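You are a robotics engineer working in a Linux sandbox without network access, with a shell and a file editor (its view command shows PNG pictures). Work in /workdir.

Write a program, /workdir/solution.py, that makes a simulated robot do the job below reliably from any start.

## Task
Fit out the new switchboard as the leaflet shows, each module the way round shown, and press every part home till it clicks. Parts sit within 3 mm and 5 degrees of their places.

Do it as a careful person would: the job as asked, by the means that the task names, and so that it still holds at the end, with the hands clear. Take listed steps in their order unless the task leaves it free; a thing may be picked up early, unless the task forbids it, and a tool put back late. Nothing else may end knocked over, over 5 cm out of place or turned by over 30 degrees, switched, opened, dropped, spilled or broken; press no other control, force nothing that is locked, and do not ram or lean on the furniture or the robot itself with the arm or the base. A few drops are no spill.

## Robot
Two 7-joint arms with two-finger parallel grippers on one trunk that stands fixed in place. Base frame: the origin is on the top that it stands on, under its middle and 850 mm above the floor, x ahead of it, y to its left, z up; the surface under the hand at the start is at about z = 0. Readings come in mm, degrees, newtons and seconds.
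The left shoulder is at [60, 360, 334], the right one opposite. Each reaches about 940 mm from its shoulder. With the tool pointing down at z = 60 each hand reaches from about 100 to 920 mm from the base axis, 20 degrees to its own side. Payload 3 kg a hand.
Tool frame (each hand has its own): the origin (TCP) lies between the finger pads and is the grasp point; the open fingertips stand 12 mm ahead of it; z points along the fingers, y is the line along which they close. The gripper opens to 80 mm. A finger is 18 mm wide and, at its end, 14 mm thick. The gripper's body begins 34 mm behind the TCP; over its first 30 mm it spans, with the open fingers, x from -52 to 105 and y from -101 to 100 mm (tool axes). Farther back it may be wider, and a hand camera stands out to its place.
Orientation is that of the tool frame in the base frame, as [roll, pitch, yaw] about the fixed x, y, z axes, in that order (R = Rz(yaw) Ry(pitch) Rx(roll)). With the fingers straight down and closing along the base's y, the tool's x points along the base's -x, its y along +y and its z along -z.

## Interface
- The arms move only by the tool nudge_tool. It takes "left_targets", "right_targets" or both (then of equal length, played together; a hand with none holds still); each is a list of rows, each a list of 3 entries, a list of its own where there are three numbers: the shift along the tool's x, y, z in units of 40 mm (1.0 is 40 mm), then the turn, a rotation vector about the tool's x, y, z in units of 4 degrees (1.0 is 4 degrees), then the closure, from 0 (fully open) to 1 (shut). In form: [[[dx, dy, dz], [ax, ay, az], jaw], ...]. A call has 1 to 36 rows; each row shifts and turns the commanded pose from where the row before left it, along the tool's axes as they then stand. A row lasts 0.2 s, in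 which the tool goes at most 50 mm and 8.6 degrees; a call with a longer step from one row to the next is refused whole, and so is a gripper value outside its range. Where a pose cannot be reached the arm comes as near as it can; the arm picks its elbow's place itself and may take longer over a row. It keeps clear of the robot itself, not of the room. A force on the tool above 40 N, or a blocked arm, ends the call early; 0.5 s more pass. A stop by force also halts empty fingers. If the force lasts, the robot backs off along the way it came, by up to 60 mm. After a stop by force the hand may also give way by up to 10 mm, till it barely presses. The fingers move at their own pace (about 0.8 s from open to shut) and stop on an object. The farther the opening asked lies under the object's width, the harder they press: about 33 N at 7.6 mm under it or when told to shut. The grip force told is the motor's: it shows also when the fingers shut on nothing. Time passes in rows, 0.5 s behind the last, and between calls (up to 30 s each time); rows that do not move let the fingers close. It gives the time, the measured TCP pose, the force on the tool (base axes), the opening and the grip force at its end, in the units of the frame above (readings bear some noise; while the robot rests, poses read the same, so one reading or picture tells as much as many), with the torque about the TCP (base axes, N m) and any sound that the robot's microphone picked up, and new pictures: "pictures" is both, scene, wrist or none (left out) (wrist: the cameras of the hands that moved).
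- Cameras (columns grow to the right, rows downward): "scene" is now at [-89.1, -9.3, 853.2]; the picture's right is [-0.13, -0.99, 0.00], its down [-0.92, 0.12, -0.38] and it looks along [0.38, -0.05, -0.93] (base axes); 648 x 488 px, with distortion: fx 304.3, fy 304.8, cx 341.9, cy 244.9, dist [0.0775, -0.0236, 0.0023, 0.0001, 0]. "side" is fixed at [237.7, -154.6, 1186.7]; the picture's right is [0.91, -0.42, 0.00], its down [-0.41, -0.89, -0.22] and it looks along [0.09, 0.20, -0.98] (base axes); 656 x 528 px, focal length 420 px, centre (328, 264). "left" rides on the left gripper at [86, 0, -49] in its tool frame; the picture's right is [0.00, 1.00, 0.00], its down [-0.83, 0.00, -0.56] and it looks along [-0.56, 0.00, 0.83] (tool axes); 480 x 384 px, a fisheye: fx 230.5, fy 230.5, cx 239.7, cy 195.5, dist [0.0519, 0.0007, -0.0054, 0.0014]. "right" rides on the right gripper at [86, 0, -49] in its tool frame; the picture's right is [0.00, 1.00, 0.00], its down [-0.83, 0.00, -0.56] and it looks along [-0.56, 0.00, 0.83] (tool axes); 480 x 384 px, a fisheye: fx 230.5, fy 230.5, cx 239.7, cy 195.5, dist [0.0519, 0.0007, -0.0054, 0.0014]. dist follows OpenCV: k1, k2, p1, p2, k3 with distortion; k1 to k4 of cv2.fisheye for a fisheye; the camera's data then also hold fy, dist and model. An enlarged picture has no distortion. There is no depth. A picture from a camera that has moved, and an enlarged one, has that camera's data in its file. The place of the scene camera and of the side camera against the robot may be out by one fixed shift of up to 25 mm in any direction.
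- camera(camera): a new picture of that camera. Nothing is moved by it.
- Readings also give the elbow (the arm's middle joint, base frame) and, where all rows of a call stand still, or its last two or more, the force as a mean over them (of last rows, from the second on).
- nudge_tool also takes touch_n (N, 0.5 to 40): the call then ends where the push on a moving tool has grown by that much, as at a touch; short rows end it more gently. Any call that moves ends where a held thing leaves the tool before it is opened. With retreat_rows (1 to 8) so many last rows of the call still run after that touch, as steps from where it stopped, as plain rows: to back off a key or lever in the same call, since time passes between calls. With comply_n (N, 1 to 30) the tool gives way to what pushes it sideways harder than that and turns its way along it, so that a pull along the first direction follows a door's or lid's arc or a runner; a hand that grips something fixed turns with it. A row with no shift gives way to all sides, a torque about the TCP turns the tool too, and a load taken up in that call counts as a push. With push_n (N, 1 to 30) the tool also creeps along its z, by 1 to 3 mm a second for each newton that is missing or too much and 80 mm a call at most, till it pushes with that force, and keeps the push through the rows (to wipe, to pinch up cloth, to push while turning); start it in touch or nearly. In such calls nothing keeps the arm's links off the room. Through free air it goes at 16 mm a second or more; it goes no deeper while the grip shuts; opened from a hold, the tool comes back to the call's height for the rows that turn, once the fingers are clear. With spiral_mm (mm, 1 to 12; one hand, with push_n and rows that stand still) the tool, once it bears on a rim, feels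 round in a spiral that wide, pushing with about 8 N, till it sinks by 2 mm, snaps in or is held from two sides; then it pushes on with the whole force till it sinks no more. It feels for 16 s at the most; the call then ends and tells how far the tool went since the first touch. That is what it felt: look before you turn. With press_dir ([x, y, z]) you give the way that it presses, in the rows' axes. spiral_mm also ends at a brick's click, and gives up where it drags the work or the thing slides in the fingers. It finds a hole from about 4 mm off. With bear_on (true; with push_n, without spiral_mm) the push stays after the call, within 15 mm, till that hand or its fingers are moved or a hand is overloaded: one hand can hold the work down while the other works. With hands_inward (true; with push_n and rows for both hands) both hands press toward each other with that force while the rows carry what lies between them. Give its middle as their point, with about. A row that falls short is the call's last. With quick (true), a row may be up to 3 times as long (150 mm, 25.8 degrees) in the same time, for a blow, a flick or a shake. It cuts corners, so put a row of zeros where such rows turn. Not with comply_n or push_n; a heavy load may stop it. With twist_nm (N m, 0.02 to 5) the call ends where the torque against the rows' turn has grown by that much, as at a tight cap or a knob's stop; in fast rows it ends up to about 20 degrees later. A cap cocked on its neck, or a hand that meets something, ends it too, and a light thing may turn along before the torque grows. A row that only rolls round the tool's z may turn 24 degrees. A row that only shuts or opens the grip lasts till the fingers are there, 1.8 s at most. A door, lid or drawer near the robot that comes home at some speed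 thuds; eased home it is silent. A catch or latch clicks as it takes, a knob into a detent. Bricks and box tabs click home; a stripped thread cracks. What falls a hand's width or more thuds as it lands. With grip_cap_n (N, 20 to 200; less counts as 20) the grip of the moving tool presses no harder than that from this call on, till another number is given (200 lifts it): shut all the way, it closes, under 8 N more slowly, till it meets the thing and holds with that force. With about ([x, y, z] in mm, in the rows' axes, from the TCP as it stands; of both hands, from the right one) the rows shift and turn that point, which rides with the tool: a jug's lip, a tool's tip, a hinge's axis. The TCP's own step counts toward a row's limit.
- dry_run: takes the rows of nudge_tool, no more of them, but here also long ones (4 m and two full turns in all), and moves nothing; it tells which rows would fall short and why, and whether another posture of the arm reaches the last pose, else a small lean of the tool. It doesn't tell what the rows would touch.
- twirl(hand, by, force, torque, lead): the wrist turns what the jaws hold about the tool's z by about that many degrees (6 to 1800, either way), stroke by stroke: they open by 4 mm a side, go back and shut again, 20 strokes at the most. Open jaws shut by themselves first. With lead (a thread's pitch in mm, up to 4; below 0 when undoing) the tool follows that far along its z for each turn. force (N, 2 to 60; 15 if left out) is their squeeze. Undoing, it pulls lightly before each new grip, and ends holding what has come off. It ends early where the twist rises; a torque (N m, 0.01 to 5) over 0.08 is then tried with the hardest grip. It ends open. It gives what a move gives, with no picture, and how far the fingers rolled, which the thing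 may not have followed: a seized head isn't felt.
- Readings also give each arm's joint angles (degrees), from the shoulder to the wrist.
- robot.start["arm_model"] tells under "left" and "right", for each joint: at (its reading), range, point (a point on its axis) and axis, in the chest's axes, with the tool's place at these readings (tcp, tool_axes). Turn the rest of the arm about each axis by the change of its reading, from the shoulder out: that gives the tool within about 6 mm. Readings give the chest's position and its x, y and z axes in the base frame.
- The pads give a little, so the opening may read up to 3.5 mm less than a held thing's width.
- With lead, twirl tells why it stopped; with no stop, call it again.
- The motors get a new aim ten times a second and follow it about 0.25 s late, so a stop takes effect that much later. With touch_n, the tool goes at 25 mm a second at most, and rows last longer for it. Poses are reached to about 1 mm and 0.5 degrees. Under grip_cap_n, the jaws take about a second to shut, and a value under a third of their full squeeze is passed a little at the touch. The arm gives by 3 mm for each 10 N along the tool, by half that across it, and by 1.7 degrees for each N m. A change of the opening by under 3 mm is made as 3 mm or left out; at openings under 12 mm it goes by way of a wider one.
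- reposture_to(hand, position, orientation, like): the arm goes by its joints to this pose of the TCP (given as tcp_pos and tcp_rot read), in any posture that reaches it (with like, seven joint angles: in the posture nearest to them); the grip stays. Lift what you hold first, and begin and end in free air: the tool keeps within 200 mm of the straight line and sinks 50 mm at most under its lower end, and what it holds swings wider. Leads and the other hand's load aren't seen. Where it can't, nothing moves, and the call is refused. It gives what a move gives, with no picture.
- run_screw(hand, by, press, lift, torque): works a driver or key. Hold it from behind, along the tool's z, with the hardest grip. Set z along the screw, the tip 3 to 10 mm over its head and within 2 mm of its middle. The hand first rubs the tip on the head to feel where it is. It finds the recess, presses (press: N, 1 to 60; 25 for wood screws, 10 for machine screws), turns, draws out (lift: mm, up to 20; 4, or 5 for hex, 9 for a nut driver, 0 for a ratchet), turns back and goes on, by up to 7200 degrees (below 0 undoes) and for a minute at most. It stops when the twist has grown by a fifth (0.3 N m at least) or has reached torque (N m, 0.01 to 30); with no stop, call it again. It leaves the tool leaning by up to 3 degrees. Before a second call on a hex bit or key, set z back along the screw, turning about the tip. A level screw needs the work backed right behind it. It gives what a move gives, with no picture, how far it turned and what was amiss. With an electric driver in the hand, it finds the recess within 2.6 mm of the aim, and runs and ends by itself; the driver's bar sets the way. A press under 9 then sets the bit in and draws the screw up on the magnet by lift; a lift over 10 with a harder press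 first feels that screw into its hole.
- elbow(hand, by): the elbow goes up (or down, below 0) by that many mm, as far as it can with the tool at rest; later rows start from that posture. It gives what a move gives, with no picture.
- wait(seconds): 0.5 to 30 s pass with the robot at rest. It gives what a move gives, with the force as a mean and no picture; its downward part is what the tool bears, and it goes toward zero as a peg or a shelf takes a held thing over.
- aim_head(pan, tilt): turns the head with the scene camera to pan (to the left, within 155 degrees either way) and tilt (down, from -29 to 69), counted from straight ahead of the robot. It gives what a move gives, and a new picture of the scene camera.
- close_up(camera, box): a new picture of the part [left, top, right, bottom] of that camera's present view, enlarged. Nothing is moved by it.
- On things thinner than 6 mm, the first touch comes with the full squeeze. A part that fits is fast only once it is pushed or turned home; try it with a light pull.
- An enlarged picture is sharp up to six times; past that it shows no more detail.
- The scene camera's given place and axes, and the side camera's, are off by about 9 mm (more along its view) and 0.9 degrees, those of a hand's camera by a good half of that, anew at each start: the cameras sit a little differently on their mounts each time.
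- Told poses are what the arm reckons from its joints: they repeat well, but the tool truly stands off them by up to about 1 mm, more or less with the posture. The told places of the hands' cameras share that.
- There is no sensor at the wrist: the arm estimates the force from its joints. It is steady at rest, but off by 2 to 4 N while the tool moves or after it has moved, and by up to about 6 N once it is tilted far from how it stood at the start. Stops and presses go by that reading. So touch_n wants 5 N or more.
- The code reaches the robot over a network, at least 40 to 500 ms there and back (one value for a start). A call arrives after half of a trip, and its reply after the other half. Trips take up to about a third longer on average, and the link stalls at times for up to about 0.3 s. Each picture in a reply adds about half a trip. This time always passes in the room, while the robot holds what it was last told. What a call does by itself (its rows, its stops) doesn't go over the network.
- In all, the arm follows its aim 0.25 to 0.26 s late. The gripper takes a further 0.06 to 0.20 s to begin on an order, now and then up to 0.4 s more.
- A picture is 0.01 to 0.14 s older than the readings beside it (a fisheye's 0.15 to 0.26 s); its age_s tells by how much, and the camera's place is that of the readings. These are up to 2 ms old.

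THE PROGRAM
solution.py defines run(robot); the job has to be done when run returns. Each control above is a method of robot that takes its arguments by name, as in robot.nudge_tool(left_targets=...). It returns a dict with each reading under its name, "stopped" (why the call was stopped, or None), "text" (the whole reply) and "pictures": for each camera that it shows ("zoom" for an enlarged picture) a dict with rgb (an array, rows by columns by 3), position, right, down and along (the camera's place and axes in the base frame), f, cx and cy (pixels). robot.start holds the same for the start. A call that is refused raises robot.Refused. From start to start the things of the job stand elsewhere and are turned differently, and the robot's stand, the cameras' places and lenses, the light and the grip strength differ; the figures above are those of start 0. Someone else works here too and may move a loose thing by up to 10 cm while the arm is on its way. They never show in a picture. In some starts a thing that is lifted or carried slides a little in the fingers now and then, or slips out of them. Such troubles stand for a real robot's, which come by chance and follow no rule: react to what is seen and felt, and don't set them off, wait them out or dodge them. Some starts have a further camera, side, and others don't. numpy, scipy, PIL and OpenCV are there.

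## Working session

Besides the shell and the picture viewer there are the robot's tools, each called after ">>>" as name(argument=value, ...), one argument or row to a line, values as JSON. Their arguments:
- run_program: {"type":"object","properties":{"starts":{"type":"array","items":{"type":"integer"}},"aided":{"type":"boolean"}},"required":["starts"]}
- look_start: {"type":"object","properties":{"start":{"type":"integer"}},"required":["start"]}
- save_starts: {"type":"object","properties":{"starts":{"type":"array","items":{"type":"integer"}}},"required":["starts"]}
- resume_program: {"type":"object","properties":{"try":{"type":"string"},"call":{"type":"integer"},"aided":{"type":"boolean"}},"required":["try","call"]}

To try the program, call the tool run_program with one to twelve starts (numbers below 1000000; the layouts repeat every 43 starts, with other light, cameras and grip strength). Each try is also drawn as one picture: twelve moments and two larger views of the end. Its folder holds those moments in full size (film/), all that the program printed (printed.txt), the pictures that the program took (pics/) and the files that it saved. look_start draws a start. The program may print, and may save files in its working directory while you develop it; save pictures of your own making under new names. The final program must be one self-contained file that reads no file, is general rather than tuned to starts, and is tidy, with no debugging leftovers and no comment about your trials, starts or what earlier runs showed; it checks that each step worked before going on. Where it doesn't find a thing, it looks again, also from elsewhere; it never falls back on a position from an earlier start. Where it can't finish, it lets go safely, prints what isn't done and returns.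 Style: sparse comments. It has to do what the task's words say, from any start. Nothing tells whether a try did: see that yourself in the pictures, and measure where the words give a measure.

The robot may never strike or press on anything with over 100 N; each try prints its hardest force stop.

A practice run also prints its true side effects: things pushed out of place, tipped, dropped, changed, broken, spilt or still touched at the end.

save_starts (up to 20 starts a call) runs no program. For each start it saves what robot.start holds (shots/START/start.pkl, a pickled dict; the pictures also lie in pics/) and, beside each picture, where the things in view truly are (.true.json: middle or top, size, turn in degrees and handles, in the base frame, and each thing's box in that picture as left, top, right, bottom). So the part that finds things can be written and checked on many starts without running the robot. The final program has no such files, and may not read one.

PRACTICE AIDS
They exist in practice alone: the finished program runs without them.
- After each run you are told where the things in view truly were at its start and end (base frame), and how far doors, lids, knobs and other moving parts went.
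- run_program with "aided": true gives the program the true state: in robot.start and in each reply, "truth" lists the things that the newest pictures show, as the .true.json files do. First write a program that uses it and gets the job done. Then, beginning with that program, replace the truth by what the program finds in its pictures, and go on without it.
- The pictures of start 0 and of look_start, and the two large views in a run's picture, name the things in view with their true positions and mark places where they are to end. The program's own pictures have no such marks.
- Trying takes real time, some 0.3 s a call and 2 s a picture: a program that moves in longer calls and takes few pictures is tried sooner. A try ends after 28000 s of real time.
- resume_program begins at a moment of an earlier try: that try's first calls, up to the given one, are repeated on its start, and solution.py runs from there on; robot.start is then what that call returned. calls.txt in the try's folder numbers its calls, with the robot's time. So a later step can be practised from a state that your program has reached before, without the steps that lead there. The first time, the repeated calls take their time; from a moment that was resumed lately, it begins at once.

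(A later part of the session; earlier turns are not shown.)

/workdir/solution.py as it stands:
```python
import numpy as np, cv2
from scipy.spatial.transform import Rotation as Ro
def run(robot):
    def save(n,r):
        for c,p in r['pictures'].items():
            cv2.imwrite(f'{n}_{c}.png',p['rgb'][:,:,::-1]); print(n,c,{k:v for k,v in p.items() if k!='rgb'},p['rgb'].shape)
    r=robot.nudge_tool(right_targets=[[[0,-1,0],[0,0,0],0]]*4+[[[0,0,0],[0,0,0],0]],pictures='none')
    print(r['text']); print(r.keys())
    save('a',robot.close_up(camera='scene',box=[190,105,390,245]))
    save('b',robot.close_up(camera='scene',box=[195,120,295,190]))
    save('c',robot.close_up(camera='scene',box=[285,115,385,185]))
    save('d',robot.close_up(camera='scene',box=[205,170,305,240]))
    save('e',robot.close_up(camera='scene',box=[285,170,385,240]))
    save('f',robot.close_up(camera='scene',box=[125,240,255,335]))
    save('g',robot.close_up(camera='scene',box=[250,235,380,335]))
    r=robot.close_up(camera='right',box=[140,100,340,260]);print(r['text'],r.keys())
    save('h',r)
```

>>> run_program(
  starts=[1],
)

```text
start 1: the program ran to its end; ended at 5 s after 9 calls; force stops 0; side effects: none; picture: runs/003_start1/film.png
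truly, at the start (base frame, mm): switchboard case middle [271.0, 1.0, 18.0], turned -18.0 degrees; black rocker middle [233.0, 335.0, 23.0], turned -90.0 degrees; black rocker middle [233.0, 415.0, 23.0], turned -90.0 degrees; blue bell push middle [234.0, 215.0, 23.0], turned -90.0 degrees; blank module middle [234.0, 295.0, 21.0], turned -90.0 degrees; fan regulator middle [307.0, 315.0, 25.0], turned -90.0 degrees; white outlet module middle [308.0, 235.0, 21.0], turned -90.0 degrees; black rocker middle [234.0, 255.0, 23.0], turned -90.0 degrees; red lamp rocker middle [233.0, 375.0, 23.0], turned -90.0 degrees; grey outlet module middle [307.0, 395.0, 21.0], turned -90.0 degrees; black fan knob middle [373.0, 315.0, 12.0], turned -90.0 degrees; green safety cap middle [373.0, 395.0, 17.0], turned -90.0 degrees; cover plate middle [252.0, -345.0, 20.0], turned -82.0 degrees; orange safety cap middle [374.0, 235.0, 17.0], turned -90.0 degrees; sink light switch middle [638.0, 350.0, 268.0], turned to -7.0 degrees (shut -7.0, open 7.0); ceiling light switch middle [638.0, 374.0, 265.0], turned to 7.0 degrees (shut -7.0, open 7.0)
truly, at the end (base frame, mm): switchboard case middle [271.0, 1.0, 18.0], turned -18.0 degrees; black rocker middle [233.0, 335.0, 23.0], turned -90.0 degrees; black rocker middle [233.0, 415.0, 23.0], turned -90.0 degrees; blue bell push middle [234.0, 215.0, 23.0], turned -90.0 degrees; blank module middle [234.0, 295.0, 21.0], turned -90.0 degrees; fan regulator middle [307.0, 315.0, 25.0], turned -90.0 degrees; white outlet module middle [308.0, 235.0, 21.0], turned -90.0 degrees; black rocker middle [234.0, 255.0, 23.0], turned -90.0 degrees; red lamp rocker middle [233.0, 375.0, 23.0], turned -90.0 degrees; grey outlet module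 middle [307.0, 395.0, 21.0], turned -90.0 degrees; black fan knob middle [373.0, 315.0, 12.0], turned -90.0 degrees; green safety cap middle [373.0, 395.0, 17.0], turned -90.0 degrees; cover plate middle [252.0, -345.0, 20.0], turned -82.0 degrees; orange safety cap middle [374.0, 235.0, 17.0], turned -90.0 degrees; sink light switch middle [638.0, 350.0, 268.0], turned to -7.0 degrees (shut -7.0, open 7.0); ceiling light switch middle [638.0, 374.0, 265.0], turned to 7.0 degrees (shut -7.0, open 7.0)
truly, parts that move: sink light switch turns from -7 (shut) to 7 (open) degrees: -7 at the start, -7 to -7 on the way, -7 at the end; ceiling light switch turns from -7 (shut) to 7 (open) degrees: 7 at the start, 7 to 7 on the way, 7 at the end
th', 'left_gripper_force', 'left_joint angles', 'left_elbow', 'right_tcp_pos', 'right_tcp_rot', 'right_wrist_force', 'right_torque', 'right_width', 'right_gripper_force', 'right_joint angles', 'right_elbow', "right joints allow a turn about the tool's z of", 'chest position', 'chest axes', 'head pan, tilt', 'pictures'])
a zoom {'position': array([-77.8,  -8.3, 861.4]), 'right': array([-0.0994, -0.9951,  0.    ]), 'down': array([-0.8758,  0.0875, -0.4748]), 'along': array([ 0.4724, -0.0472, -0.8801]), 'f': 1113.3, 'cx': 490.6, 'cy': 469.8, 'age_s': 0.034} (488, 648, 3)
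b zoom {'position': array([-77.8,  -8.3, 861.4]), 'right': array([-0.0994, -0.9951,  0.    ]), 'down': array([-0.8758,  0.0874, -0.4748]), 'along': array([ 0.4724, -0.0472, -0.8801]), 'f': 2238.5, 'cx': 954.0, 'cy': 829.2, 'age_s': 0.029} (488, 648, 3)
c zoom {'position': array([-77.8,  -8.3, 861.4]), 'right': array([-0.0993, -0.9951,  0.    ]), 'down': array([-0.8758,  0.0874, -0.4748]), 'along': array([ 0.4724, -0.0472, -0.8801]), 'f': 2209.4, 'cx': 368.5, 'cy': 855.6, 'age_s': 0.034} (488, 648, 3)
d zoom {'position': array([-77.8,  -8.3, 861.4]), 'right': array([-0.0993, -0.9951,  0.    ]), 'down': array([-0.8758,  0.0874, -0.4748]), 'along': array([ 0.4724, -0.0472, -0.8801]), 'f': 2234.8, 'cx': 889.5, 'cy': 504.7, 'age_s': 0.023} (488, 648, 3)
e zoom {'position': array([-77.8,  -8.3, 861.4]), 'right': array([-0.0993, -0.9951,  0.    ]), 'down': array([-0.8758,  0.0874, -0.4748]), 'along': array([ 0.4724, -0.0472, -0.8801]), 'f': 2205.8, 'cx': 368.4, 'cy': 501.6, 'age_s': 0.038} (488, 648, 3)
f zoom {'position': array([-77.8,  -8.3, 861.4]), 'right': array([-0.0993, -0.9951,  0.    ]), 'down': array([-0.8758,  0.0874, -0.4748]), 'along': array([ 0.4724, -0.0472, -0.8801]), 'f': 1756.3, 'cx': 1092.2, 'cy': 27.2, 'age_s': 0.023} (488, 648, 3)
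g zoom {'position': array([-77.8,  -8.3, 861.4]), 'right': array([-0.0993, -0.9951,  0.    ]), 'down': array([-0.8758,  0.0874, -0.4748]), 'along': array([ 0.4724, -0.0472, -0.8801]), 'f': 1672.0, 'cx': 455.2, 'cy': 48.6, 'age_s': 0.041} (488, 648, 3)
2.15 times; it has an f, cx and cy of its own dict_keys(['stopped', 'text', '2.15 times; it has an f, cx and cy of its own', 'pictures'])
h zoom {'position': array([ 466.8, -251.8,  328.6]), 'right': array([0.e+00, 1.e+00, 4.e-04]), 'down': array([ 8.264e-01, -2.000e-04,  5.630e-01]), 'along': array([ 5.630e-01,  3.000e-04, -8.265e-01]), 'f': 496.3, 'cx': 239.0, 'cy': 279.3, 'age_s': 0.221} (480, 480, 3)
```

```bash
cd /workdir; ls -R runs/003_start1 | head -60; head -c 2500 runs/003_start1/printed.txt; cat runs/003_start1/calls.txt
```

```text
runs/003_start1:
a_zoom.png
b_zoom.png
c_zoom.png
calls.txt
d_zoom.png
e_zoom.png
f_zoom.png
film
film.png
g_zoom.png
h_zoom.png
pics
printed.txt
solution.py

runs/003_start1/film:
00_0s.png
01_0s.png
02_0s.png
03_0s.png
04_0s.png
05_0s.png
06_5s.png
07_5s.png
08_5s.png
09_5s.png
10_5s.png
11_5s.png

runs/003_start1/pics:
000_left.json
000_left.png
000_right.json
000_right.png
000_scene.json
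000_scene.png
000_side.json
000_side.png
002_zoom.json
002_zoom.png
003_zoom.json
003_zoom.png
004_zoom.json
004_zoom.png
005_zoom.json
005_zoom.png
006_zoom.json
006_zoom.png
007_zoom.json
007_zoom.png
008_zoom.json
008_zoom.png
009_zoom.json
009_zoom.png
time: 1.8
left_tcp_pos: [432.3, 356.4, 356.7]
left_tcp_rot: [180.0, 0.1, -179.9]
left_wrist_force: [0.6, -0.5, 0.4]
left_torque: [0.1, 0.0, -0.08]
left_width: 80.0
left_gripper_force: 0.1
left_joint angles: [0.9, -32.5, -0.3, 146.5, -0.2, 65.9, 0.8]
left_elbow: [-40.1, 362.0, 644.9]
right_tcp_pos: [552.8, -251.1, 281.3]
right_tcp_rot: [-180.0, 0.0, 179.9]
right_wrist_force: [-0.6, 0.8, -1.5]
right_torque: [-0.05, -0.06, -0.12]
right_width: 80.0
right_gripper_force: 0.0
right_joint angles: [15.3, -3.9, -2.8, 131.1, -0.2, 52.7, 12.7]
right_elbow: [120.0, -348.1, 655.2]
right joints allow a turn about the tool's z of: [100.0, -220.0]
chest position: [0.0, 0.0, 334.0]
chest axes: [[1.0, -0.0001, 0.0], [0.0001, 1.0, 0.0], [0.0, 0.0, 1.0]]
head pan, tilt: [-5.7, 61.7]
dict_keys(['stopped', 'text', 'time', 'left_tcp_pos', 'left_tcp_rot', 'left_wrist_force', 'left_torque', 'left_width', 'left_gripper_force', 'left_joint angles', 'left_elbow', 'right_tcp_pos', 'right_tcp_rot', 'right_wrist_force', 'right_torque', 'right_width', 'right_gripper_force', 'right_joint angles', 'right_elbow', "right joints allow a turn about the tool's z of", 'chest position', 'chest axes', 'head pan, tilt', 'pictures'])
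a zoom {'position': array([-77.8,  -8.3, 861.4]), 'right': array([-0.0994, -0.9951,  0.    ]), 'down': array([-0.8758,  0.0875, -0.4748]), 'along': array([ 0.4724, -0.0472, -0.8801]), 'f': 1113.3, 'cx': 490.6, 'cy': 469.8, 'age_s': 0.034} (488, 648, 3)
b zoom {'position': array([-77.8,  -8.3, 861.4]), 'right': array([-0.0994, -0.9951,  0.    ]), 'down': array([-0.8758,  0.0874, -0.4748]), 'along': array([ 0.4724, -0.0472, -0.8801]), 'f': 2238.5, 'cx': 954.0, 'cy': 829.2, 'age_s': 0.029} (488, 648, 3)
c zoom {'position': array([-77.8,  -8.3, 861.4]), 'right': array([-0.0993, -0.9951,  0.    ]), 'down': array([-0.8758,  0.0874, -0.4748]), 'along': array([ 0.4724, -0.0472, -0.8801]), 'f': 2209.4, 'cx': 368.5, 'cy': 855.6, 'age_s': 0.034} (488, 648, 3)
d zoom {'position': array([-77.8,  -8.3, 861.4]), 'right': array([-0.0993, -0.9951,  0.    ]), 'down': array([-0.8758,  0.0874, -0.4748]), 'along': array([ 0.4724, -0.0472, -0.8801]), 'f': 2234.8, 'cx': 889.5, 'cy': 504.7, 'age_s': 0.023} (488, 648, 3)
e zoom {'position': array([-77.8,  -8.3, 861.4]), 'right': array([-0.0993, -0.9951,  0.    ]), 'down': array([-0.8758,  0.0874, -0.4748]), 'along': array([ 0.4724, -0.0472, -0.8801]), 'f': 2205.8, 'cx': 368.4, 'cy': 501.6, 'age_s': 0.038} (488, 648, 3)
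f zoom {'position': array(1 1.8 s nudge_tool
2 2.1 s close_up
3 2.4 s close_up
4 2.8 s close_up
5 3.2 s close_up
6 3.6 s close_up
7 4.0 s close_up
8 4.3 s close_up
9 4.7 s close_up
```

```bash
cd /workdir/runs/003_start1; python3 -c "
import cv2,numpy as np
I=lambda n:cv2.imread(n+'_zoom.png')
cv2.imwrite('/workdir/v/a.png',np.vstack([np.hstack([I('b'),I('c'),I('f')]),np.hstack([I('d'),I('e'),I('g')])]))
"
```

```text
(no output)
```

View /workdir/v/a.png

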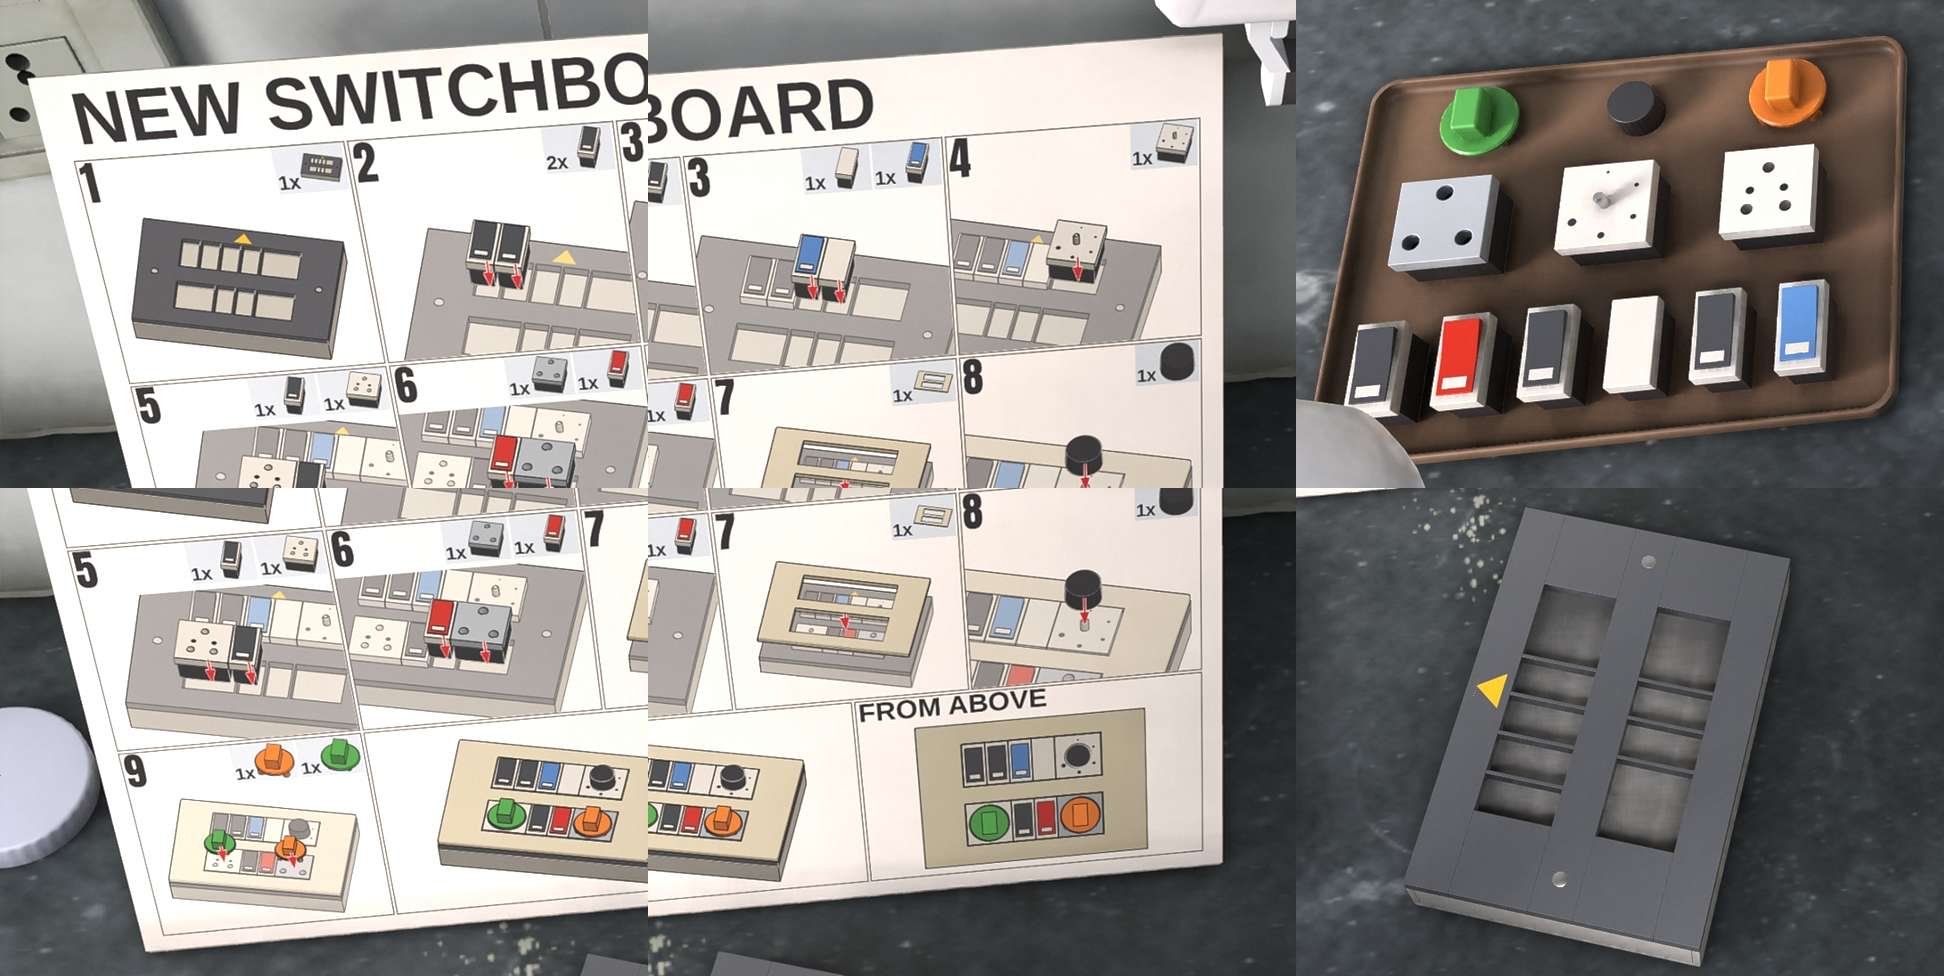

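```bash
cd /workdir; cat > truth.py <<'EOF'
import pickle,json,glob,numpy as np
def truth(i):
    T={}
    for f in glob.glob(f'/workdir/shots/{i}/pics/*.true.json'):
        for t in json.load(open(f))['things']:
            if 'size' in t: T[(t['name'],tuple(t['centre']))]=t
    return list(T.values())
EOF
python3 -c "
from truth import *
names=set()
for i in range(30):
    T=truth(i)
    s=''
    for t in sorted(T,key=lambda t:(round(t['centre'][0]/70) if t['size'][0]<50 else 9,t['centre'][1])):
        if t['name'] not in names: names.add(t['name']); print('NEW',t)
        n=''.join(w[0] for w in t['name'].split())
        s+=f\" {n}:{t['centre'][0]:.0f},{t['centre'][1]:.0f},{t['yaw']:.0f}\"
    print(i,s)
" | cut -c1-330
```

```text
NEW {'name': 'blue bell push', 'centre': [239.0, 165.0, 23.0], 'size': [22.0, 44.0, 37.0], 'yaw': -90.0, 'tilt': 0, 'foot_top_z': [4.0, 41.0], 'box': [207, -82, 231, -61]}
NEW {'name': 'black rocker', 'centre': [239.0, 205.0, 23.0], 'size': [22.0, 44.0, 37.0], 'yaw': -90.0, 'tilt': 0, 'foot_top_z': [4.0, 41.0], 'box': [245, -82, 267, -61]}
NEW {'name': 'blank module', 'centre': [239.0, 245.0, 21.0], 'size': [22.0, 44.0, 33.0], 'yaw': -90.0, 'tilt': 0, 'foot_top_z': [4.0, 37.0], 'box': [274, -80, 304, -58]}
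NEW {'name': 'red lamp rocker', 'centre': [239.0, 325.0, 23.0], 'size': [22.0, 44.0, 37.0], 'yaw': -90.0, 'tilt': 0, 'foot_top_z': [4.0, 41.0], 'box': [327, -73, 370, -44]}
NEW {'name': 'white outlet module', 'centre': [313.0, 185.0, 21.0], 'size': [44.0, 44.0, 33.0], 'yaw': -90.0, 'tilt': 0, 'foot_top_z': [4.0, 37.0], 'box': [215, -50, 259, -12]}
NEW {'name': 'fan regulator', 'centre': [313.0, 265.0, 25.0], 'size': [44.0, 44.0, 42.0], 'yaw': -90.0, 'tilt': 0, 'foot_top_z': [4.0, 47.0], 'box': [279, -49, 334, -5]}
NEW {'name': 'grey outlet module', 'centre': [313.0, 345.0, 21.0], 'size': [44.0, 44.0, 33.0], 'yaw': -90.0, 'tilt': 0, 'foot_top_z': [4.0, 37.0], 'box': [329, -43, 397, 11]}
NEW {'name': 'orange safety cap', 'centre': [379.0, 185.0, 17.0], 'size': [40.0, 40.0, 26.0], 'yaw': -90.0, 'tilt': 0, 'foot_top_z': [4.0, 31.0], 'box': [223, 5, 255, 35]}
NEW {'name': 'black fan knob', 'centre': [379.0, 265.0, 12.0], 'size': [26.0, 26.0, 16.0], 'yaw': -90.0, 'tilt': 0, 'foot_top_z': [4.0, 20.0], 'box': [287, 11, 312, 34]}
NEW {'name': 'green safety cap', 'centre': [379.0, 345.0, 17.0], 'size': [40.0, 40.0, 26.0], 'yaw': -90.0, 'tilt': 0, 'foot_top_z': [4.0, 31.0], 'box': [338, 13, 373, 48]}
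NEW {'name': 'cover plate', 'centre': [298.0, -448.0, 20.0], 'size': [222.0, 152.0, 8.0], 'yaw': -95.0, 'tilt': 0, 'foot_top_z': [16.0, 24.0]}
NEW {'name': 'switchboard case', 'centre': [229.0, -115.0, 18.0], 'size': [222.0, 152.0, 36.0], 'yaw': -139.0, 'tilt': 0, 'foot_top_z': [0.0, 36.0], 'box': [-21, -68, 129, 76]}
0  bbp:239,165,-90 br:239,205,-90 bm:239,245,-90 br:239,285,-90 rlr:239,325,-90 br:239,365,-90 wom:313,185,-90 fr:313,265,-90 gom:313,345,-90 osc:379,185,-90 bfk:379,265,-90 gsc:379,345,-90 cp:298,-448,-95 sc:229,-115,-139
1  bbp:234,215,-90 br:234,255,-90 bm:234,295,-90 br:233,335,-90 rlr:233,375,-90 br:233,415,-90 wom:308,235,-90 fr:307,315,-90 gom:307,395,-90 osc:374,235,-90 bfk:373,315,-90 gsc:373,395,-90 cp:252,-345,-82 sc:271,1,-18
2  bbp:239,265,-90 br:239,305,-90 bm:239,345,-90 br:239,385,-90 rlr:239,425,-90 br:239,465,-90 wom:313,285,-90 fr:313,365,-90 gom:313,445,-90 osc:379,285,-90 bfk:379,365,-90 gsc:379,445,-90 cp:250,-337,-96 sc:219,32,-115
NEW {'name': 'switchboard leaflet', 'centre': [549.0, -33.0, 133.0], 'size': [420.0, 193.0, 265.0], 'yaw': -90.0, 'tilt': 0, 'foot_top_z': [0.0, 265.0], 'box': [-36, 128, 152, 307]}
3  bbp:239,215,-90 br:239,255,-90 bm:239,295,-90 br:239,335,-90 rlr:239,375,-90 br:239,415,-90 wom:313,235,-90 fr:313,315,-90 gom:313,395,-90 osc:379,235,-90 bfk:379,315,-90 gsc:379,395,-90 cp:289,-334,-80 sl:549,-33,-90 sc:260,10,20
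4  bbp:238,223,-88 br:237,263,-88 bm:236,303,-88 br:234,343,-88 rlr:233,383,-88 br:232,423,-88 wom:312,246,-88 fr:297,337,-11 gom:306,406,-88 osc:378,248,-88 bfk:375,328,-88 gsc:372,408,-88 cp:273,-359,-69 sc:251,-4,33
5  bbp:228,208,-91 br:229,248,-91 bm:230,288,-91 br:230,328,-91 rlr:231,368,-91 br:232,408,-91 wom:302,226,-91 fr:304,306,-91 gom:294,398,-96 osc:368,225,-91 bfk:370,305,-91 gsc:372,385,-91 cp:347,-392,-92 sc:262,-23,77
6  bbp:234,221,-92 br:236,261,-92 bm:238,301,-92 br:239,341,-92 rlr:241,381,-92 br:243,421,-92 wom:309,238,-92 fr:313,318,-92 osc:375,235,-92 bfk:379,315,-92 gsc:382,395,-92 gom:316,398,-92 cp:306,-393,-87 sc:230,-60,133
7  bbp:239,215,-90 br:239,255,-90 bm:239,295,-90 br:239,335,-90 rlr:239,375,-90 br:239,415,-90 wom:313,235,-90 fr:313,315,-90 gom:313,395,-90 osc:379,235,-90 bfk:379,315,-90 gsc:379,395,-90 cp:284,-330,-93 sc:226,-3,133
8  bbp:239,215,-90 br:239,255,-90 bm:239,295,-90 br:239,335,-90 rlr:239,375,-90 br:239,415,-90 wom:313,235,-90 fr:313,315,-90 gom:313,395,-90 osc:379,235,-90 bfk:379,315,-90 gsc:379,395,-90 cp:314,-394,-90 sc:221,-140,10
9  bbp:233,217,-94 br:236,257,-94 bm:239,297,-94 br:242,337,-94 rlr:244,376,-94 wom:308,231,-94 fr:314,311,-94 gom:311,387,-112 br:247,416,-94 osc:374,226,-94 bfk:380,306,-94 gsc:386,386,-94 cp:291,-358,-90 sc:291,-50,111
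10  bbp:232,227,-91 br:232,267,-91 bm:232,307,-91 br:233,347,-91 rlr:233,387,-91 br:234,427,-91 wom:306,247,-91 fr:307,327,-91 gom:307,407,-91 osc:372,246,-91 bfk:373,326,-91 gsc:373,406,-91 cp:283,-383,-82 sc:253,13,146
11  bbp:229,210,-93 br:231,250,-93 bm:233,290,-93 br:236,330,-93 rlr:238,370,-93 br:240,410,-93 wom:304,226,-93 fr:302,318,90 gom:313,386,-93 osc:370,222,-93 bfk:374,302,-93 gsc:379,382,-93 cp:250,-392,-90 sc:213,-80,-27
12  bbp:230,227,-93 br:232,267,-93 bm:234,307,-93 br:237,347,-93 rlr:239,387,-93 br:241,427,-93 wom:305,255,133 fr:309,323,-93 gom:314,403,-93 osc:371,240,-93 bfk:375,320,-93 gsc:379,400,-93 cp:299,-396,-88 sc:244,-89,69
13  bbp:236,214,-86 br:234,254,-86 bm:232,294,-86 br:229,334,-86 rlr:227,373,-86 br:224,413,-86 wom:309,238,-86 fr:312,326,-163 gom:299,398,-86 osc:375,242,-86 bfk:370,322,-86 gsc:365,402,-86 cp:343,-394,-87 sc:266,-26,-136
14  bbp:233,209,-91 br:233,249,-91 bm:234,289,-91 br:235,329,-91 rlr:235,369,-91 br:236,409,-91 wom:307,227,-91 fr:308,307,-91 gom:310,387,-91 osc:373,226,-91 bfk:374,306,-91 gsc:376,386,-91 cp:275,-387,-93 sc:270,-81,90
15  bbp:231,159,-89 br:230,199,-89 bm:229,239,-89 br:229,279,-89 rlr:228,319,-89 br:227,359,-89 wom:304,180,-89 fr:303,260,-89 gom:302,340,-89 osc:370,182,-89 bfk:369,262,-89 gsc:368,342,-89 cp:300,-381,-90 sc:303,-53,-102
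16  bbp:242,256,-87 br:241,296,-87 bm:239,336,-87 br:237,376,-87 rlr:235,416,-87 br:234,456,-87 wom:315,280,-87 gom:308,439,-87 osc:381,283,-87 fr:326,348,5 bfk:378,362,-87 gsc:374,442,-87 cp:349,-352,-100 sc:235,20,119
17  bbp:239,215,-90 br:239,255,-90 bm:239,295,-90 br:239,335,-90 rlr:239,375,-90 br:239,415,-90 wom:313,235,-90 fr:313,315,-90 gom:313,395,-90 osc:379,235,-90 bfk:379,315,-90 gsc:379,395,-90 cp:291,-350,-97 sc:240,-10,143
18  bbp:238,228,-92 br:240,268,-92 bm:241,308,-92 br:242,348,-92 rlr:243,388,-92 br:244,428,-92 wom:313,246,-92 fr:309,319,-101 osc:379,244,-92 bfk:381,324,-92 gom:321,396,-102 gsc:383,404,-92 cp:316,-387,-83 sc:246,-85,121
19  bbp:239,265,-90 br:239,305,-90 bm:239,345,-90 br:239,385,-90 rlr:239,425,-90 br:239,465,-90 wom:313,285,-90 fr:313,365,-90 gom:313,445,-90 osc:379,285,-90 bfk:379,365,-90 gsc:379,445,-90 cp:263,-269,-80 sl:537,39,-90 sc:251,46,170
20  bbp:231,207,-88 br:230,247,-88 bm:228,287,-88 br:226,326,-88 rlr:225,366,-88 br:223,406,-88 wom:304,229,-88 fr:301,309,-88 gom:298,389,-88 osc:370,232,-88 bfk:367,312,-88 gsc:364,392,-88 cp:290,-383,-87 sc:232,-27,43
21  bbp:243,208,-89 br:242,248,-89 bm:241,288,-89 br:240,328,-89 rlr:239,368,-89 br:238,408,-89 gom:313,390,-89 wom:316,230,-89 osc:382,231,-89 fr:329,307,-88 bfk:381,311,-89 gsc:379,391,-89 cp:286,-393,-91 sc:279,-99,101 sl:512,-82,-89
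22  bbp:239,215,-90 br:239,255,-90 bm:239,295,-90 br:239,335,-90 rlr:239,375,-90 br:239,415,-90 wom:305,230,-5 fr:313,315,-90 gom:305,401,16 osc:379,235,-90 bfk:379,315,-90 gsc:379,395,-90 cp:292,-380,-103 sc:270,21,-47
23  bbp:235,165,-90 br:235,205,-90 bm:235,245,-90 br:235,285,-90 rlr:235,325,-90 br:235,365,-90 wom:309,185,-90 fr:309,265,-90 gom:309,345,-90 osc:375,185,-90 bfk:375,265,-90 gsc:375,345,-90 cp:304,-400,-96 sc:263,-100,-149
24  bbp:239,215,-90 br:239,255,-90 bm:239,295,-90 br:239,335,-90 rlr:239,375,-90 br:239,415,-90 wom:315,210,170 fr:308,331,159 gom:313,395,-90 osc:379,235,-90 bfk:379,315,-90 gsc:379,395,-90 cp:280,-403,-101 sc:259,-47,-23
25  bbp:239,215,-90 br:239,255,-90 bm:239,295,-90 br:239,335,-90 rlr:239,375,-90 br:239,415,-90 wom:311,254,-90 fr:313,315,-90 gom:313,395,-90 osc:379,235,-90 bfk:379,315,-90 gsc:379,395,-90 cp:300,-372,-89 sc:254,-49,-51
26  bbp:243,256,-90 br:243,296,-90 bm:243,336,-90 br:243,376,-90 rlr:243,416,-90 br:243,456,-90 wom:317,276,-90 osc:383,276,-90 fr:317,356,-90 bfk:383,356,-90 gom:317,436,-90 gsc:383,436,-90 cp:264,-316,-71 sl:531,-8,-90 sc:272,12,149
27  bbp:239,115,-90 br:239,155,-90 bm:239,195,-90 br:239,235,-90 rlr:239,275,-90 br:239,315,-90 wom:313,135,-90 gom:313,295,-90 osc:379,135,-90 bfk:379,215,-90 fr:330,219,-94 gsc:379,295,-90 cp:301,-500,-85 sc:289,-142,54
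28  bbp:239,165,-90 br:239,205,-90 bm:239,245,-90 br:239,285,-90 rlr:239,325,-90 br:239,365,-90 wom:313,185,-90 fr:313,265,-90 gom:301,356,89 osc:379,185,-90 bfk:379,265,-90 gsc:379,345,-90 cp:273,-420,-81 sc:252,-22,-16
29  bbp:229,224,-93 br:231,264,-93 bm:232,304,-93 br:234,344,-93 rlr:236,384,-93 br:238,424,-93 wom:304,241,-93 fr:307,321,-93 gom:311,401,-93 osc:370,238,-93 bfk:373,318,-93 gsc:377,398,-93 cp:264,-398,-86 sc:285,26,-22
```

```bash
cd /workdir; cat > lib0.py <<'EOF'
import numpy as np, cv2, pickle
from scipy.spatial.transform import Rotation as Ro
def down(yaw,pitch=0):
    # tool x points along yaw
    c,s=np.cos(np.radians(yaw)),np.sin(np.radians(yaw))
    return np.array([[c,s,0],[s,-c,0],[0,0,-1.]])@Ro.from_euler('y',pitch,degrees=True).as_matrix()
class Arm:
    def __init__(s,robot,side):
        s.robot=robot;s.side=side;s.r=robot.start;s.jaw=1-s.r[side+'_width']/80 if s.r[side+'_width']<79 else 0;s.n=0
    @property
    def p(s): return np.array(s.r[s.side+'_tcp_pos'],float)
    @property
    def R(s): return Ro.from_euler('xyz',s.r[s.side+'_tcp_rot'],degrees=True).as_matrix()
    def rows(s,p,R,jaw=None,step=40,turn=8,p0=None,R0=None):
        if jaw is not None: s.jaw=jaw
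        p0=s.p if p0 is None else p0;R0=s.R if R0 is None else R0
        d=np.array(p,float)-p0;rv=Ro.from_matrix(R0.T@R).as_rotvec(degrees=True)
        n=int(max(1,np.ceil(np.linalg.norm(d)/step),np.ceil(np.linalg.norm(rv)/turn)))
        out=[];Rk=R0
        for k in range(n):
            out.append([(Rk.T@d/n/40).tolist(),(rv/n/4).tolist(),s.jaw]);Rk=Rk@Ro.from_rotvec(rv/n,degrees=True).as_matrix()
        return out
    def go(s,p,R=None,jaw=None,step=40,**kw):
        R=s.R if R is None else R
        rows=s.rows(p,R,jaw,step)
        while rows:
            s.r=s.robot.nudge_tool(**{s.side+'_targets':rows[:36]},**kw);rows=rows[36:]
            if s.r['stopped']:break
        s.show('go',np.round(p,1),np.round(s.p-p,2),np.round(Ro.from_matrix(R.T@s.R).as_rotvec(degrees=True),2))
        return s.r
    def show(s,*a):
        r=s.r;h=s.side
        print(h[0],*a,'q',r[h+'_joint angles'],'F',r[h+'_wrist_force'],'T',r[h+'_torque'],'w',r[h+'_width'],r[h+'_gripper_force'],r['stopped'],{k:v for k,v in r.items() if 'sound' in k or 'hear' in k})
    def pic(s,name,box=None,cam=None):
        cam=cam or s.side
        r=s.robot.camera(camera=cam) if box is None else s.robot.close_up(camera=cam,box=box)
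        p=list(r['pictures'].values())[0]
        p['tcp']=s.p;p['R']=s.R;p['truth']=r.get('truth');p['width']=s.r[s.side+'_width']
        pickle.dump(p,open(name+'.pkl','wb'));cv2.imwrite(name+'.png',p['rgb'][:,:,::-1])
        return p
EOF
cat > e1.py <<'EOF'
def run(robot):
    print(robot.start['truth'])
    L=Arm(robot,'left')
    L.go([330,300,250],down(180))
    L.pic('t0')
    L.go([300,315,150],down(180))
    L.pic('t1')
    for y in (215,335,415):
      for yaw in (90,-90,180):
        r=robot.dry_run(left_targets=L.rows([233,y,120],down(yaw),step=500,turn=30)+L.rows([233,y,38],down(yaw),p0=np.array([233,y,120]),R0=down(yaw),step=20))
        print(y,yaw,r['text'])
    L.go([300,315,150],down(180));L.go([300,315,150],down(180))
    L.go([330,315,70],down(180))
    L.pic('t2'); L.pic('t3',[160,100,320,260]); L.pic('t4',[40,220,200,380]);L.pic('t5',[280,220,440,380])
    L.go([373,315,70],down(180));L.pic('t6',[160,100,320,260]);L.pic('t6b')
    L.go([330,315,200],down(180))
    Rr=Arm(robot,'right');Rr.go([330,-345,280]);Rr.go([270,-345,120],down(180));Rr.pic('c0')
    Rr.go([330,-345,200],down(180));Rr.pic('c1')
    L.go([290,0,200],down(180));L.pic('k0')
    L.go([290,0,120],down(180));L.pic('k1')
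    L.go([271,0,120],down(162));L.pic('k2');L.pic('k3',[120,20,360,260])
    L.go([271,0,120],down(72));L.pic('k4');L.pic('k5',[120,20,360,260])
    L.go([271,0,120],down(180))
    L.go([271,0,120],down(252));L.pic('k6');L.pic('k7',[120,20,360,260])
    print(L.r['text'])
EOF
cat lib0.py e1.py > solution.py
```

```text
(no output)
```

>>> run_program(
  starts=[1],
  aided=true,
)

```text
start 1: the program ran to its end; ended at 37 s after 43 calls; force stops 0; side effects: none; picture: runs/004_start1/film.png
truly, at the start (base frame, mm): switchboard case middle [271.0, 1.0, 18.0], turned -18.0 degrees; black rocker middle [233.0, 335.0, 23.0], turned -90.0 degrees; black rocker middle [233.0, 415.0, 23.0], turned -90.0 degrees; blue bell push middle [234.0, 215.0, 23.0], turned -90.0 degrees; blank module middle [234.0, 295.0, 21.0], turned -90.0 degrees; fan regulator middle [307.0, 315.0, 25.0], turned -90.0 degrees; white outlet module middle [308.0, 235.0, 21.0], turned -90.0 degrees; black rocker middle [234.0, 255.0, 23.0], turned -90.0 degrees; red lamp rocker middle [233.0, 375.0, 23.0], turned -90.0 degrees; grey outlet module middle [307.0, 395.0, 21.0], turned -90.0 degrees; black fan knob middle [373.0, 315.0, 12.0], turned -90.0 degrees; green safety cap middle [373.0, 395.0, 17.0], turned -90.0 degrees; cover plate middle [252.0, -345.0, 20.0], turned -82.0 degrees; orange safety cap middle [374.0, 235.0, 17.0], turned -90.0 degrees; sink light switch middle [638.0, 350.0, 268.0], turned to -7.0 degrees (shut -7.0, open 7.0); ceiling light switch middle [638.0, 374.0, 265.0], turned to 7.0 degrees (shut -7.0, open 7.0)
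truly, at the end (base frame, mm): switchboard case middle [271.0, 1.0, 18.0], turned -18.0 degrees; black rocker middle [233.0, 335.0, 23.0], turned -90.0 degrees; black rocker middle [233.0, 415.0, 23.0], turned -90.0 degrees; blue bell push middle [234.0, 215.0, 23.0], turned -90.0 degrees; blank module middle [234.0, 295.0, 21.0], turned -90.0 degrees; fan regulator middle [307.0, 315.0, 25.0], turned -90.0 degrees; white outlet module middle [308.0, 235.0, 21.0], turned -90.0 degrees; black rocker middle [234.0, 255.0, 23.0], turned -90.0 degrees; red lamp rocker middle [233.0, 375.0, 23.0], turned -90.0 degrees; grey outlet module middle [307.0, 395.0, 21.0], turned -90.0 degrees; black fan knob middle [373.0, 315.0, 12.0], turned -90.0 degrees; green safety cap middle [373.0, 395.0, 17.0], turned -90.0 degrees; cover plate middle [252.0, -345.0, 20.0], turned -82.0 degrees; orange safety cap middle [374.0, 235.0, 17.0], turned -90.0 degrees; red tray middle [252.0, -345.0, 8.0], turned -82.0 degrees; switchboard leaflet middle [536.0, 23.0, 133.0], turned -90.0 degrees
truly, parts that move: sink light switch turns from -7 (shut) to 7 (open) degrees: -7 at the start, -7 to -7 on the way, -7 at the end; ceiling light switch turns from -7 (shut) to 7 (open) degrees: 7 at the start, 7 to 7 on the way, 7 at the end
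6, -83.1, 77.1, 173.1, 76.3, 84.7, -37.8] F [1.0, 0.8, 0.9] T [-0.07, 0.19, -0.06] w 80.0 0.1 None {}
l go [330 315 200] [-13.5  -4.1 -32.8] [-0.1  0.  -0.1] q [-44.5, -83.1, 77.1, 173.2, 76.3, 84.6, -37.7] F [1.0, 0.8, 0.9] T [-0.07, 0.19, -0.06] w 80.0 0.0 None {}
r go [ 330 -345  280] [-0.9  0.5 -0.2] [-0.1 -0.1 -0. ] q [10.3, -51.9, -7.6, 169.7, -6.7, 62.0, 8.8] F [0.5, 1.0, -2.2] T [-0.16, -0.03, 0.02] w 80.0 0.0 None {}
r go [ 270 -345  120] [36.  -0.3 95.8] [-0.1 -0.  -0. ] q [54.4, -83.6, -62.4, 173.7, -61.9, 86.4, 48.9] F [0.0, 0.7, -1.0] T [-0.07, 0.02, -0.05] w 80.0 0.0 None {}
r go [ 330 -345  200] [-0.6  0.2 -0.5] [ 0.   0.2 -0. ] q [56.6, -73.5, -66.0, 171.1, -63.8, 77.3, 48.2] F [-0.9, 0.5, -0.2] T [0.09, -0.17, -0.06] w 80.0 0.0 None {}
l go [290   0 200] [-1.2 -0.6  0.6] [-0.1 -0.   0.1] q [-26.0, -62.2, 81.6, 143.9, 66.5, 72.5, 11.5] F [0.5, 1.4, 0.7] T [-0.17, 0.32, -0.15] w 80.0 0.0 None {}
l go [290   0 120] [-0.8  0.9 -0.5] [-0.   0.1  0.2] q [-33.0, -50.4, 97.5, 145.4, 70.0, 54.5, 10.5] F [1.2, -0.5, 0.8] T [0.08, 0.22, 0.04] w 80.0 0.1 None {}
l go [271   0 120] [0.2 0.  0.3] [ 0.1 -0.1  0.1] q [-29.4, -47.3, 96.9, 147.3, 68.4, 51.8, -4.5] F [2.3, -0.3, 0.8] T [0.02, 0.15, -0.04] w 80.0 0.1 None {}
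l go [271   0 120] [ 0.1 -0.2  0.4] [ 0.1 -0.  -0.1] q [-32.3, -32.7, 99.7, 148.7, 56.0, 40.1, -87.4] F [0.0, -0.3, 0.3] T [-0.04, -0.03, 0.07] w 80.0 0.1 None {}
l go [271   0 120] [ 0.7 -0.4  0.2] [ 0.1 -0.3 -0.6] q [-29.0, -50.8, 96.5, 147.0, 70.7, 54.4, 13.2] F [1.2, -0.5, 0.7] T [-0.13, 0.18, -0.01] w 80.0 0.1 None {}
l go [271   0 120] [-0.8  0.4  0.5] [-0.1  0.3  0.2] q [-28.5, -53.7, 95.8, 146.9, 72.7, 57.4, 83.3] F [0.8, -0.7, 1.7] T [0.02, -0.06, -0.08] w 80.0 0.1 None {}
time: 35.8
left_tcp_pos: [270.2, 0.4, 120.5]
left_tcp_rot: [179.9, -0.3, -108.2]
left_wrist_force: [0.8, -0.7, 1.7]
left_torque: [0.02, -0.06, -0.08]
left_width: 80.0
left_gripper_force: 0.1
left_joint angles: [-28.5, -53.7, 95.8, 146.9, 72.7, 57.4, 83.3]
left_elbow: [-129.0, 164.0, 514.1]
right_tcp_pos: [329.6, -345.0, 199.5]
right_tcp_rot: [180.0, 0.0, -180.0]
right_wrist_force: [-1.0, 0.6, -0.7]
right_torque: [0.06, -0.13, -0.11]
right_width: 80.0
right_gripper_force: 0.1
right_joint angles: [56.4, -73.5, -66.0, 171.2, -63.9, 77.2, 48.2]
right_elbow: [-39.8, -646.1, 455.8]
left joints allow a turn about the tool's z of: [330.0, 0.0]
chest position: [0.0, 0.0, 334.0]
chest axes: [[1.0, 0.0, 0.0], [0.0, 1.0, 0.0], [0.0, 0.0, 1.0]]
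head pan, tilt: [-5.7, 61.7]
```

```bash
cd /workdir; tail -n +2 runs/004_start1/printed.txt | head -40 | cut -c1-700
```

```text
l go [330 300 250] [-0.7  0.2 -0.3] [-0.  -0.1 -0.1] q [7.2, -46.9, 6.3, 171.9, 5.5, 54.9, 8.4] F [1.1, 0.1, 0.6] T [0.03, 0.28, 0.09] w 80.0 0.1 None {}
l go [300 315 150] [ 9.5 -4.7 30.7] [-0.1  0.  -0.1] q [-43.0, -85.9, 73.7, 173.8, 73.3, 87.6, -37.0] F [1.1, -0.4, 1.3] T [0.0, 0.19, -0.12] w 80.0 0.1 None {}
215 90 left hand would fall short: row 1, 2, 3, 4, 5, 6, 7, 8, 9 (row 1: the arm would meet the robot's body; short by 34.0 mm and 23.0 degrees; another posture of the arm reaches the last pose)
215 -90 left hand would fall short: row 1, 2, 3, 4, 5, 6, 7, 8 (row 1: the arm would meet the robot's body; short by 46.0 mm and 29.0 degrees; another posture of the arm reaches the last pose)
215 180 left hand would fall short: row 1, 2, 3, 4, 5, 6 (row 1: the arm would meet the robot's body; short by 136.0 mm and 0.0 degrees; another posture of the arm reaches the last pose)
335 90 left hand would fall short: row 1, 2, 3, 4, 5, 6, 7, 8, 9 (row 1: the arm would meet the robot's body; short by 25.0 mm and 23.0 degrees; no clear posture reaches the last pose from here; it does with the tool turned by [0.0, 30.0, 0.0] degrees about the base axes)
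335 -90 left hand would fall short: row 1, 2, 3, 4, 5, 6, 7, 8 (row 1: the arm would meet the robot's body; short by 34.0 mm and 29.0 degrees; no clear posture reaches the last pose from here; it does with the tool turned by [0.0, 30.0, 0.0] degrees about the base axes)
335 180 left hand would fall short: row 1, 2, 3, 4, 5, 6 (row 1: joint 4 at its end (1 is at the shoulder); short by 101.0 mm and 0.0 degrees; no clear posture reaches the last pose from here; it does with the tool turned by [0.0, 30.0, 0.0] degrees about the base axes)
415 90 left hand would fall short: row 1, 2, 3, 4, 5, 6, 7, 8, 9 (row 1: the arm would meet the robot's body; short by 36.0 mm and 23.0 degrees; no clear posture reaches the last pose from here; it does with the tool turned by [-11.0, 11.0, 0.0] degrees about the base axes)
415 -90 left hand would fall short: row 1, 2, 3, 4, 5, 6, 7, 8 (row 1: the arm would meet the robot's body; short by 48.0 mm and 29.0 degrees; no clear posture reaches the last pose from here; it does with the tool turned by [-11.0, 11.0, 0.0] degrees about the base axes)
415 180 left hand would fall short: row 1, 2, 3, 4, 5, 6 (row 1: joint 4 at its end (1 is at the shoulder); short by 143.0 mm and 0.0 degrees; no clear posture reaches the last pose from here; it does with the tool turned by [-11.0, 11.0, 0.0] degrees about the base axes)
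l go [300 315 150] [ 9.5 -4.6 30.6] [-0.1 -0.1 -0.1] q [-43.0, -85.9, 73.7, 173.9, 73.3, 87.6, -37.0] F [1.0, -0.4, 1.4] T [0.0, 0.18, -0.13] w 80.0 0.0 None {}
l go [300 315 150] [ 9.5 -4.6 30.6] [-0.1 -0.1 -0.1] q [-43.0, -85.9, 73.7, 173.9, 73.3, 87.6, -37.0] F [1.1, -0.3, 1.3] T [-0.01, 0.19, -0.13] w 80.0 0.0 None {}
l go [330 315  70] [-19.5  -4.4 107.7] [-0.   0.  -0.1] q [-43.5, -86.4, 74.8, 173.7, 74.4, 88.0, -37.3] F [-0.2, 0.1, 0.4] T [-0.11, -0.01, -0.06] w 80.0 0.0 None {}
l go [373 315  70] [-56.5  -4.2  97.1] [-0.1  0.  -0.1] q [-44.6, -83.1, 77.1, 173.1, 76.3, 84.7, -37.8] F [1.0, 0.8, 0.9] T [-0.07, 0.19, -0.06] w 80.0 0.1 None {}
l go [330 315 200] [-13.5  -4.1 -32.8] [-0.1  0.  -0.1] q [-44.5, -83.1, 77.1, 173.2, 76.3, 84.6, -37.7] F [1.0, 0.8, 0.9] T [-0.07, 0.19, -0.06] w 80.0 0.0 None {}
r go [ 330 -345  280] [-0.9  0.5 -0.2] [-0.1 -0.1 -0. ] q [10.3, -51.9, -7.6, 169.7, -6.7, 62.0, 8.8] F [0.5, 1.0, -2.2] T [-0.16, -0.03, 0.02] w 80.0 0.0 None {}
r go [ 270 -345  120] [36.  -0.3 95.8] [-0.1 -0.  -0. ] q [54.4, -83.6, -62.4, 173.7, -61.9, 86.4, 48.9] F [0.0, 0.7, -1.0] T [-0.07, 0.02, -0.05] w 80.0 0.0 None {}
r go [ 330 -345  200] [-0.6  0.2 -0.5] [ 0.   0.2 -0. ] q [56.6, -73.5, -66.0, 171.1, -63.8, 77.3, 48.2] F [-0.9, 0.5, -0.2] T [0.09, -0.17, -0.06] w 80.0 0.0 None {}
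l go [290   0 200] [-1.2 -0.6  0.6] [-0.1 -0.   0.1] q [-26.0, -62.2, 81.6, 143.9, 66.5, 72.5, 11.5] F [0.5, 1.4, 0.7] T [-0.17, 0.32, -0.15] w 80.0 0.0 None {}
l go [290   0 120] [-0.8  0.9 -0.5] [-0.   0.1  0.2] q [-33.0, -50.4, 97.5, 145.4, 70.0, 54.5, 10.5] F [1.2, -0.5, 0.8] T [0.08, 0.22, 0.04] w 80.0 0.1 None {}
l go [271   0 120] [0.2 0.  0.3] [ 0.1 -0.1  0.1] q [-29.4, -47.3, 96.9, 147.3, 68.4, 51.8, -4.5] F [2.3, -0.3, 0.8] T [0.02, 0.15, -0.04] w 80.0 0.1 None {}
l go [271   0 120] [ 0.1 -0.2  0.4] [ 0.1 -0.  -0.1] q [-32.3, -32.7, 99.7, 148.7, 56.0, 40.1, -87.4] F [0.0, -0.3, 0.3] T [-0.04, -0.03, 0.07] w 80.0 0.1 None {}
l go [271   0 120] [ 0.7 -0.4  0.2] [ 0.1 -0.3 -0.6] q [-29.0, -50.8, 96.5, 147.0, 70.7, 54.4, 13.2] F [1.2, -0.5, 0.7] T [-0.13, 0.18, -0.01] w 80.0 0.1 None {}
l go [271   0 120] [-0.8  0.4  0.5] [-0.1  0.3  0.2] q [-28.5, -53.7, 95.8, 146.9, 72.7, 57.4, 83.3] F [0.8, -0.7, 1.7] T [0.02, -0.06, -0.08] w 80.0 0.1 None {}
time: 35.8
left_tcp_pos: [270.2, 0.4, 120.5]
left_tcp_rot: [179.9, -0.3, -108.2]
left_wrist_force: [0.8, -0.7, 1.7]
left_torque: [0.02, -0.06, -0.08]
left_width: 80.0
left_gripper_force: 0.1
left_joint angles: [-28.5, -53.7, 95.8, 146.9, 72.7, 57.4, 83.3]
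left_elbow: [-129.0, 164.0, 514.1]
right_tcp_pos: [329.6, -345.0, 199.5]
right_tcp_rot: [180.0, 0.0, -180.0]
right_wrist_force: [-1.0, 0.6, -0.7]
right_torque: [0.06, -0.13, -0.11]
right_width: 80.0
right_gripper_force: 0.1
```

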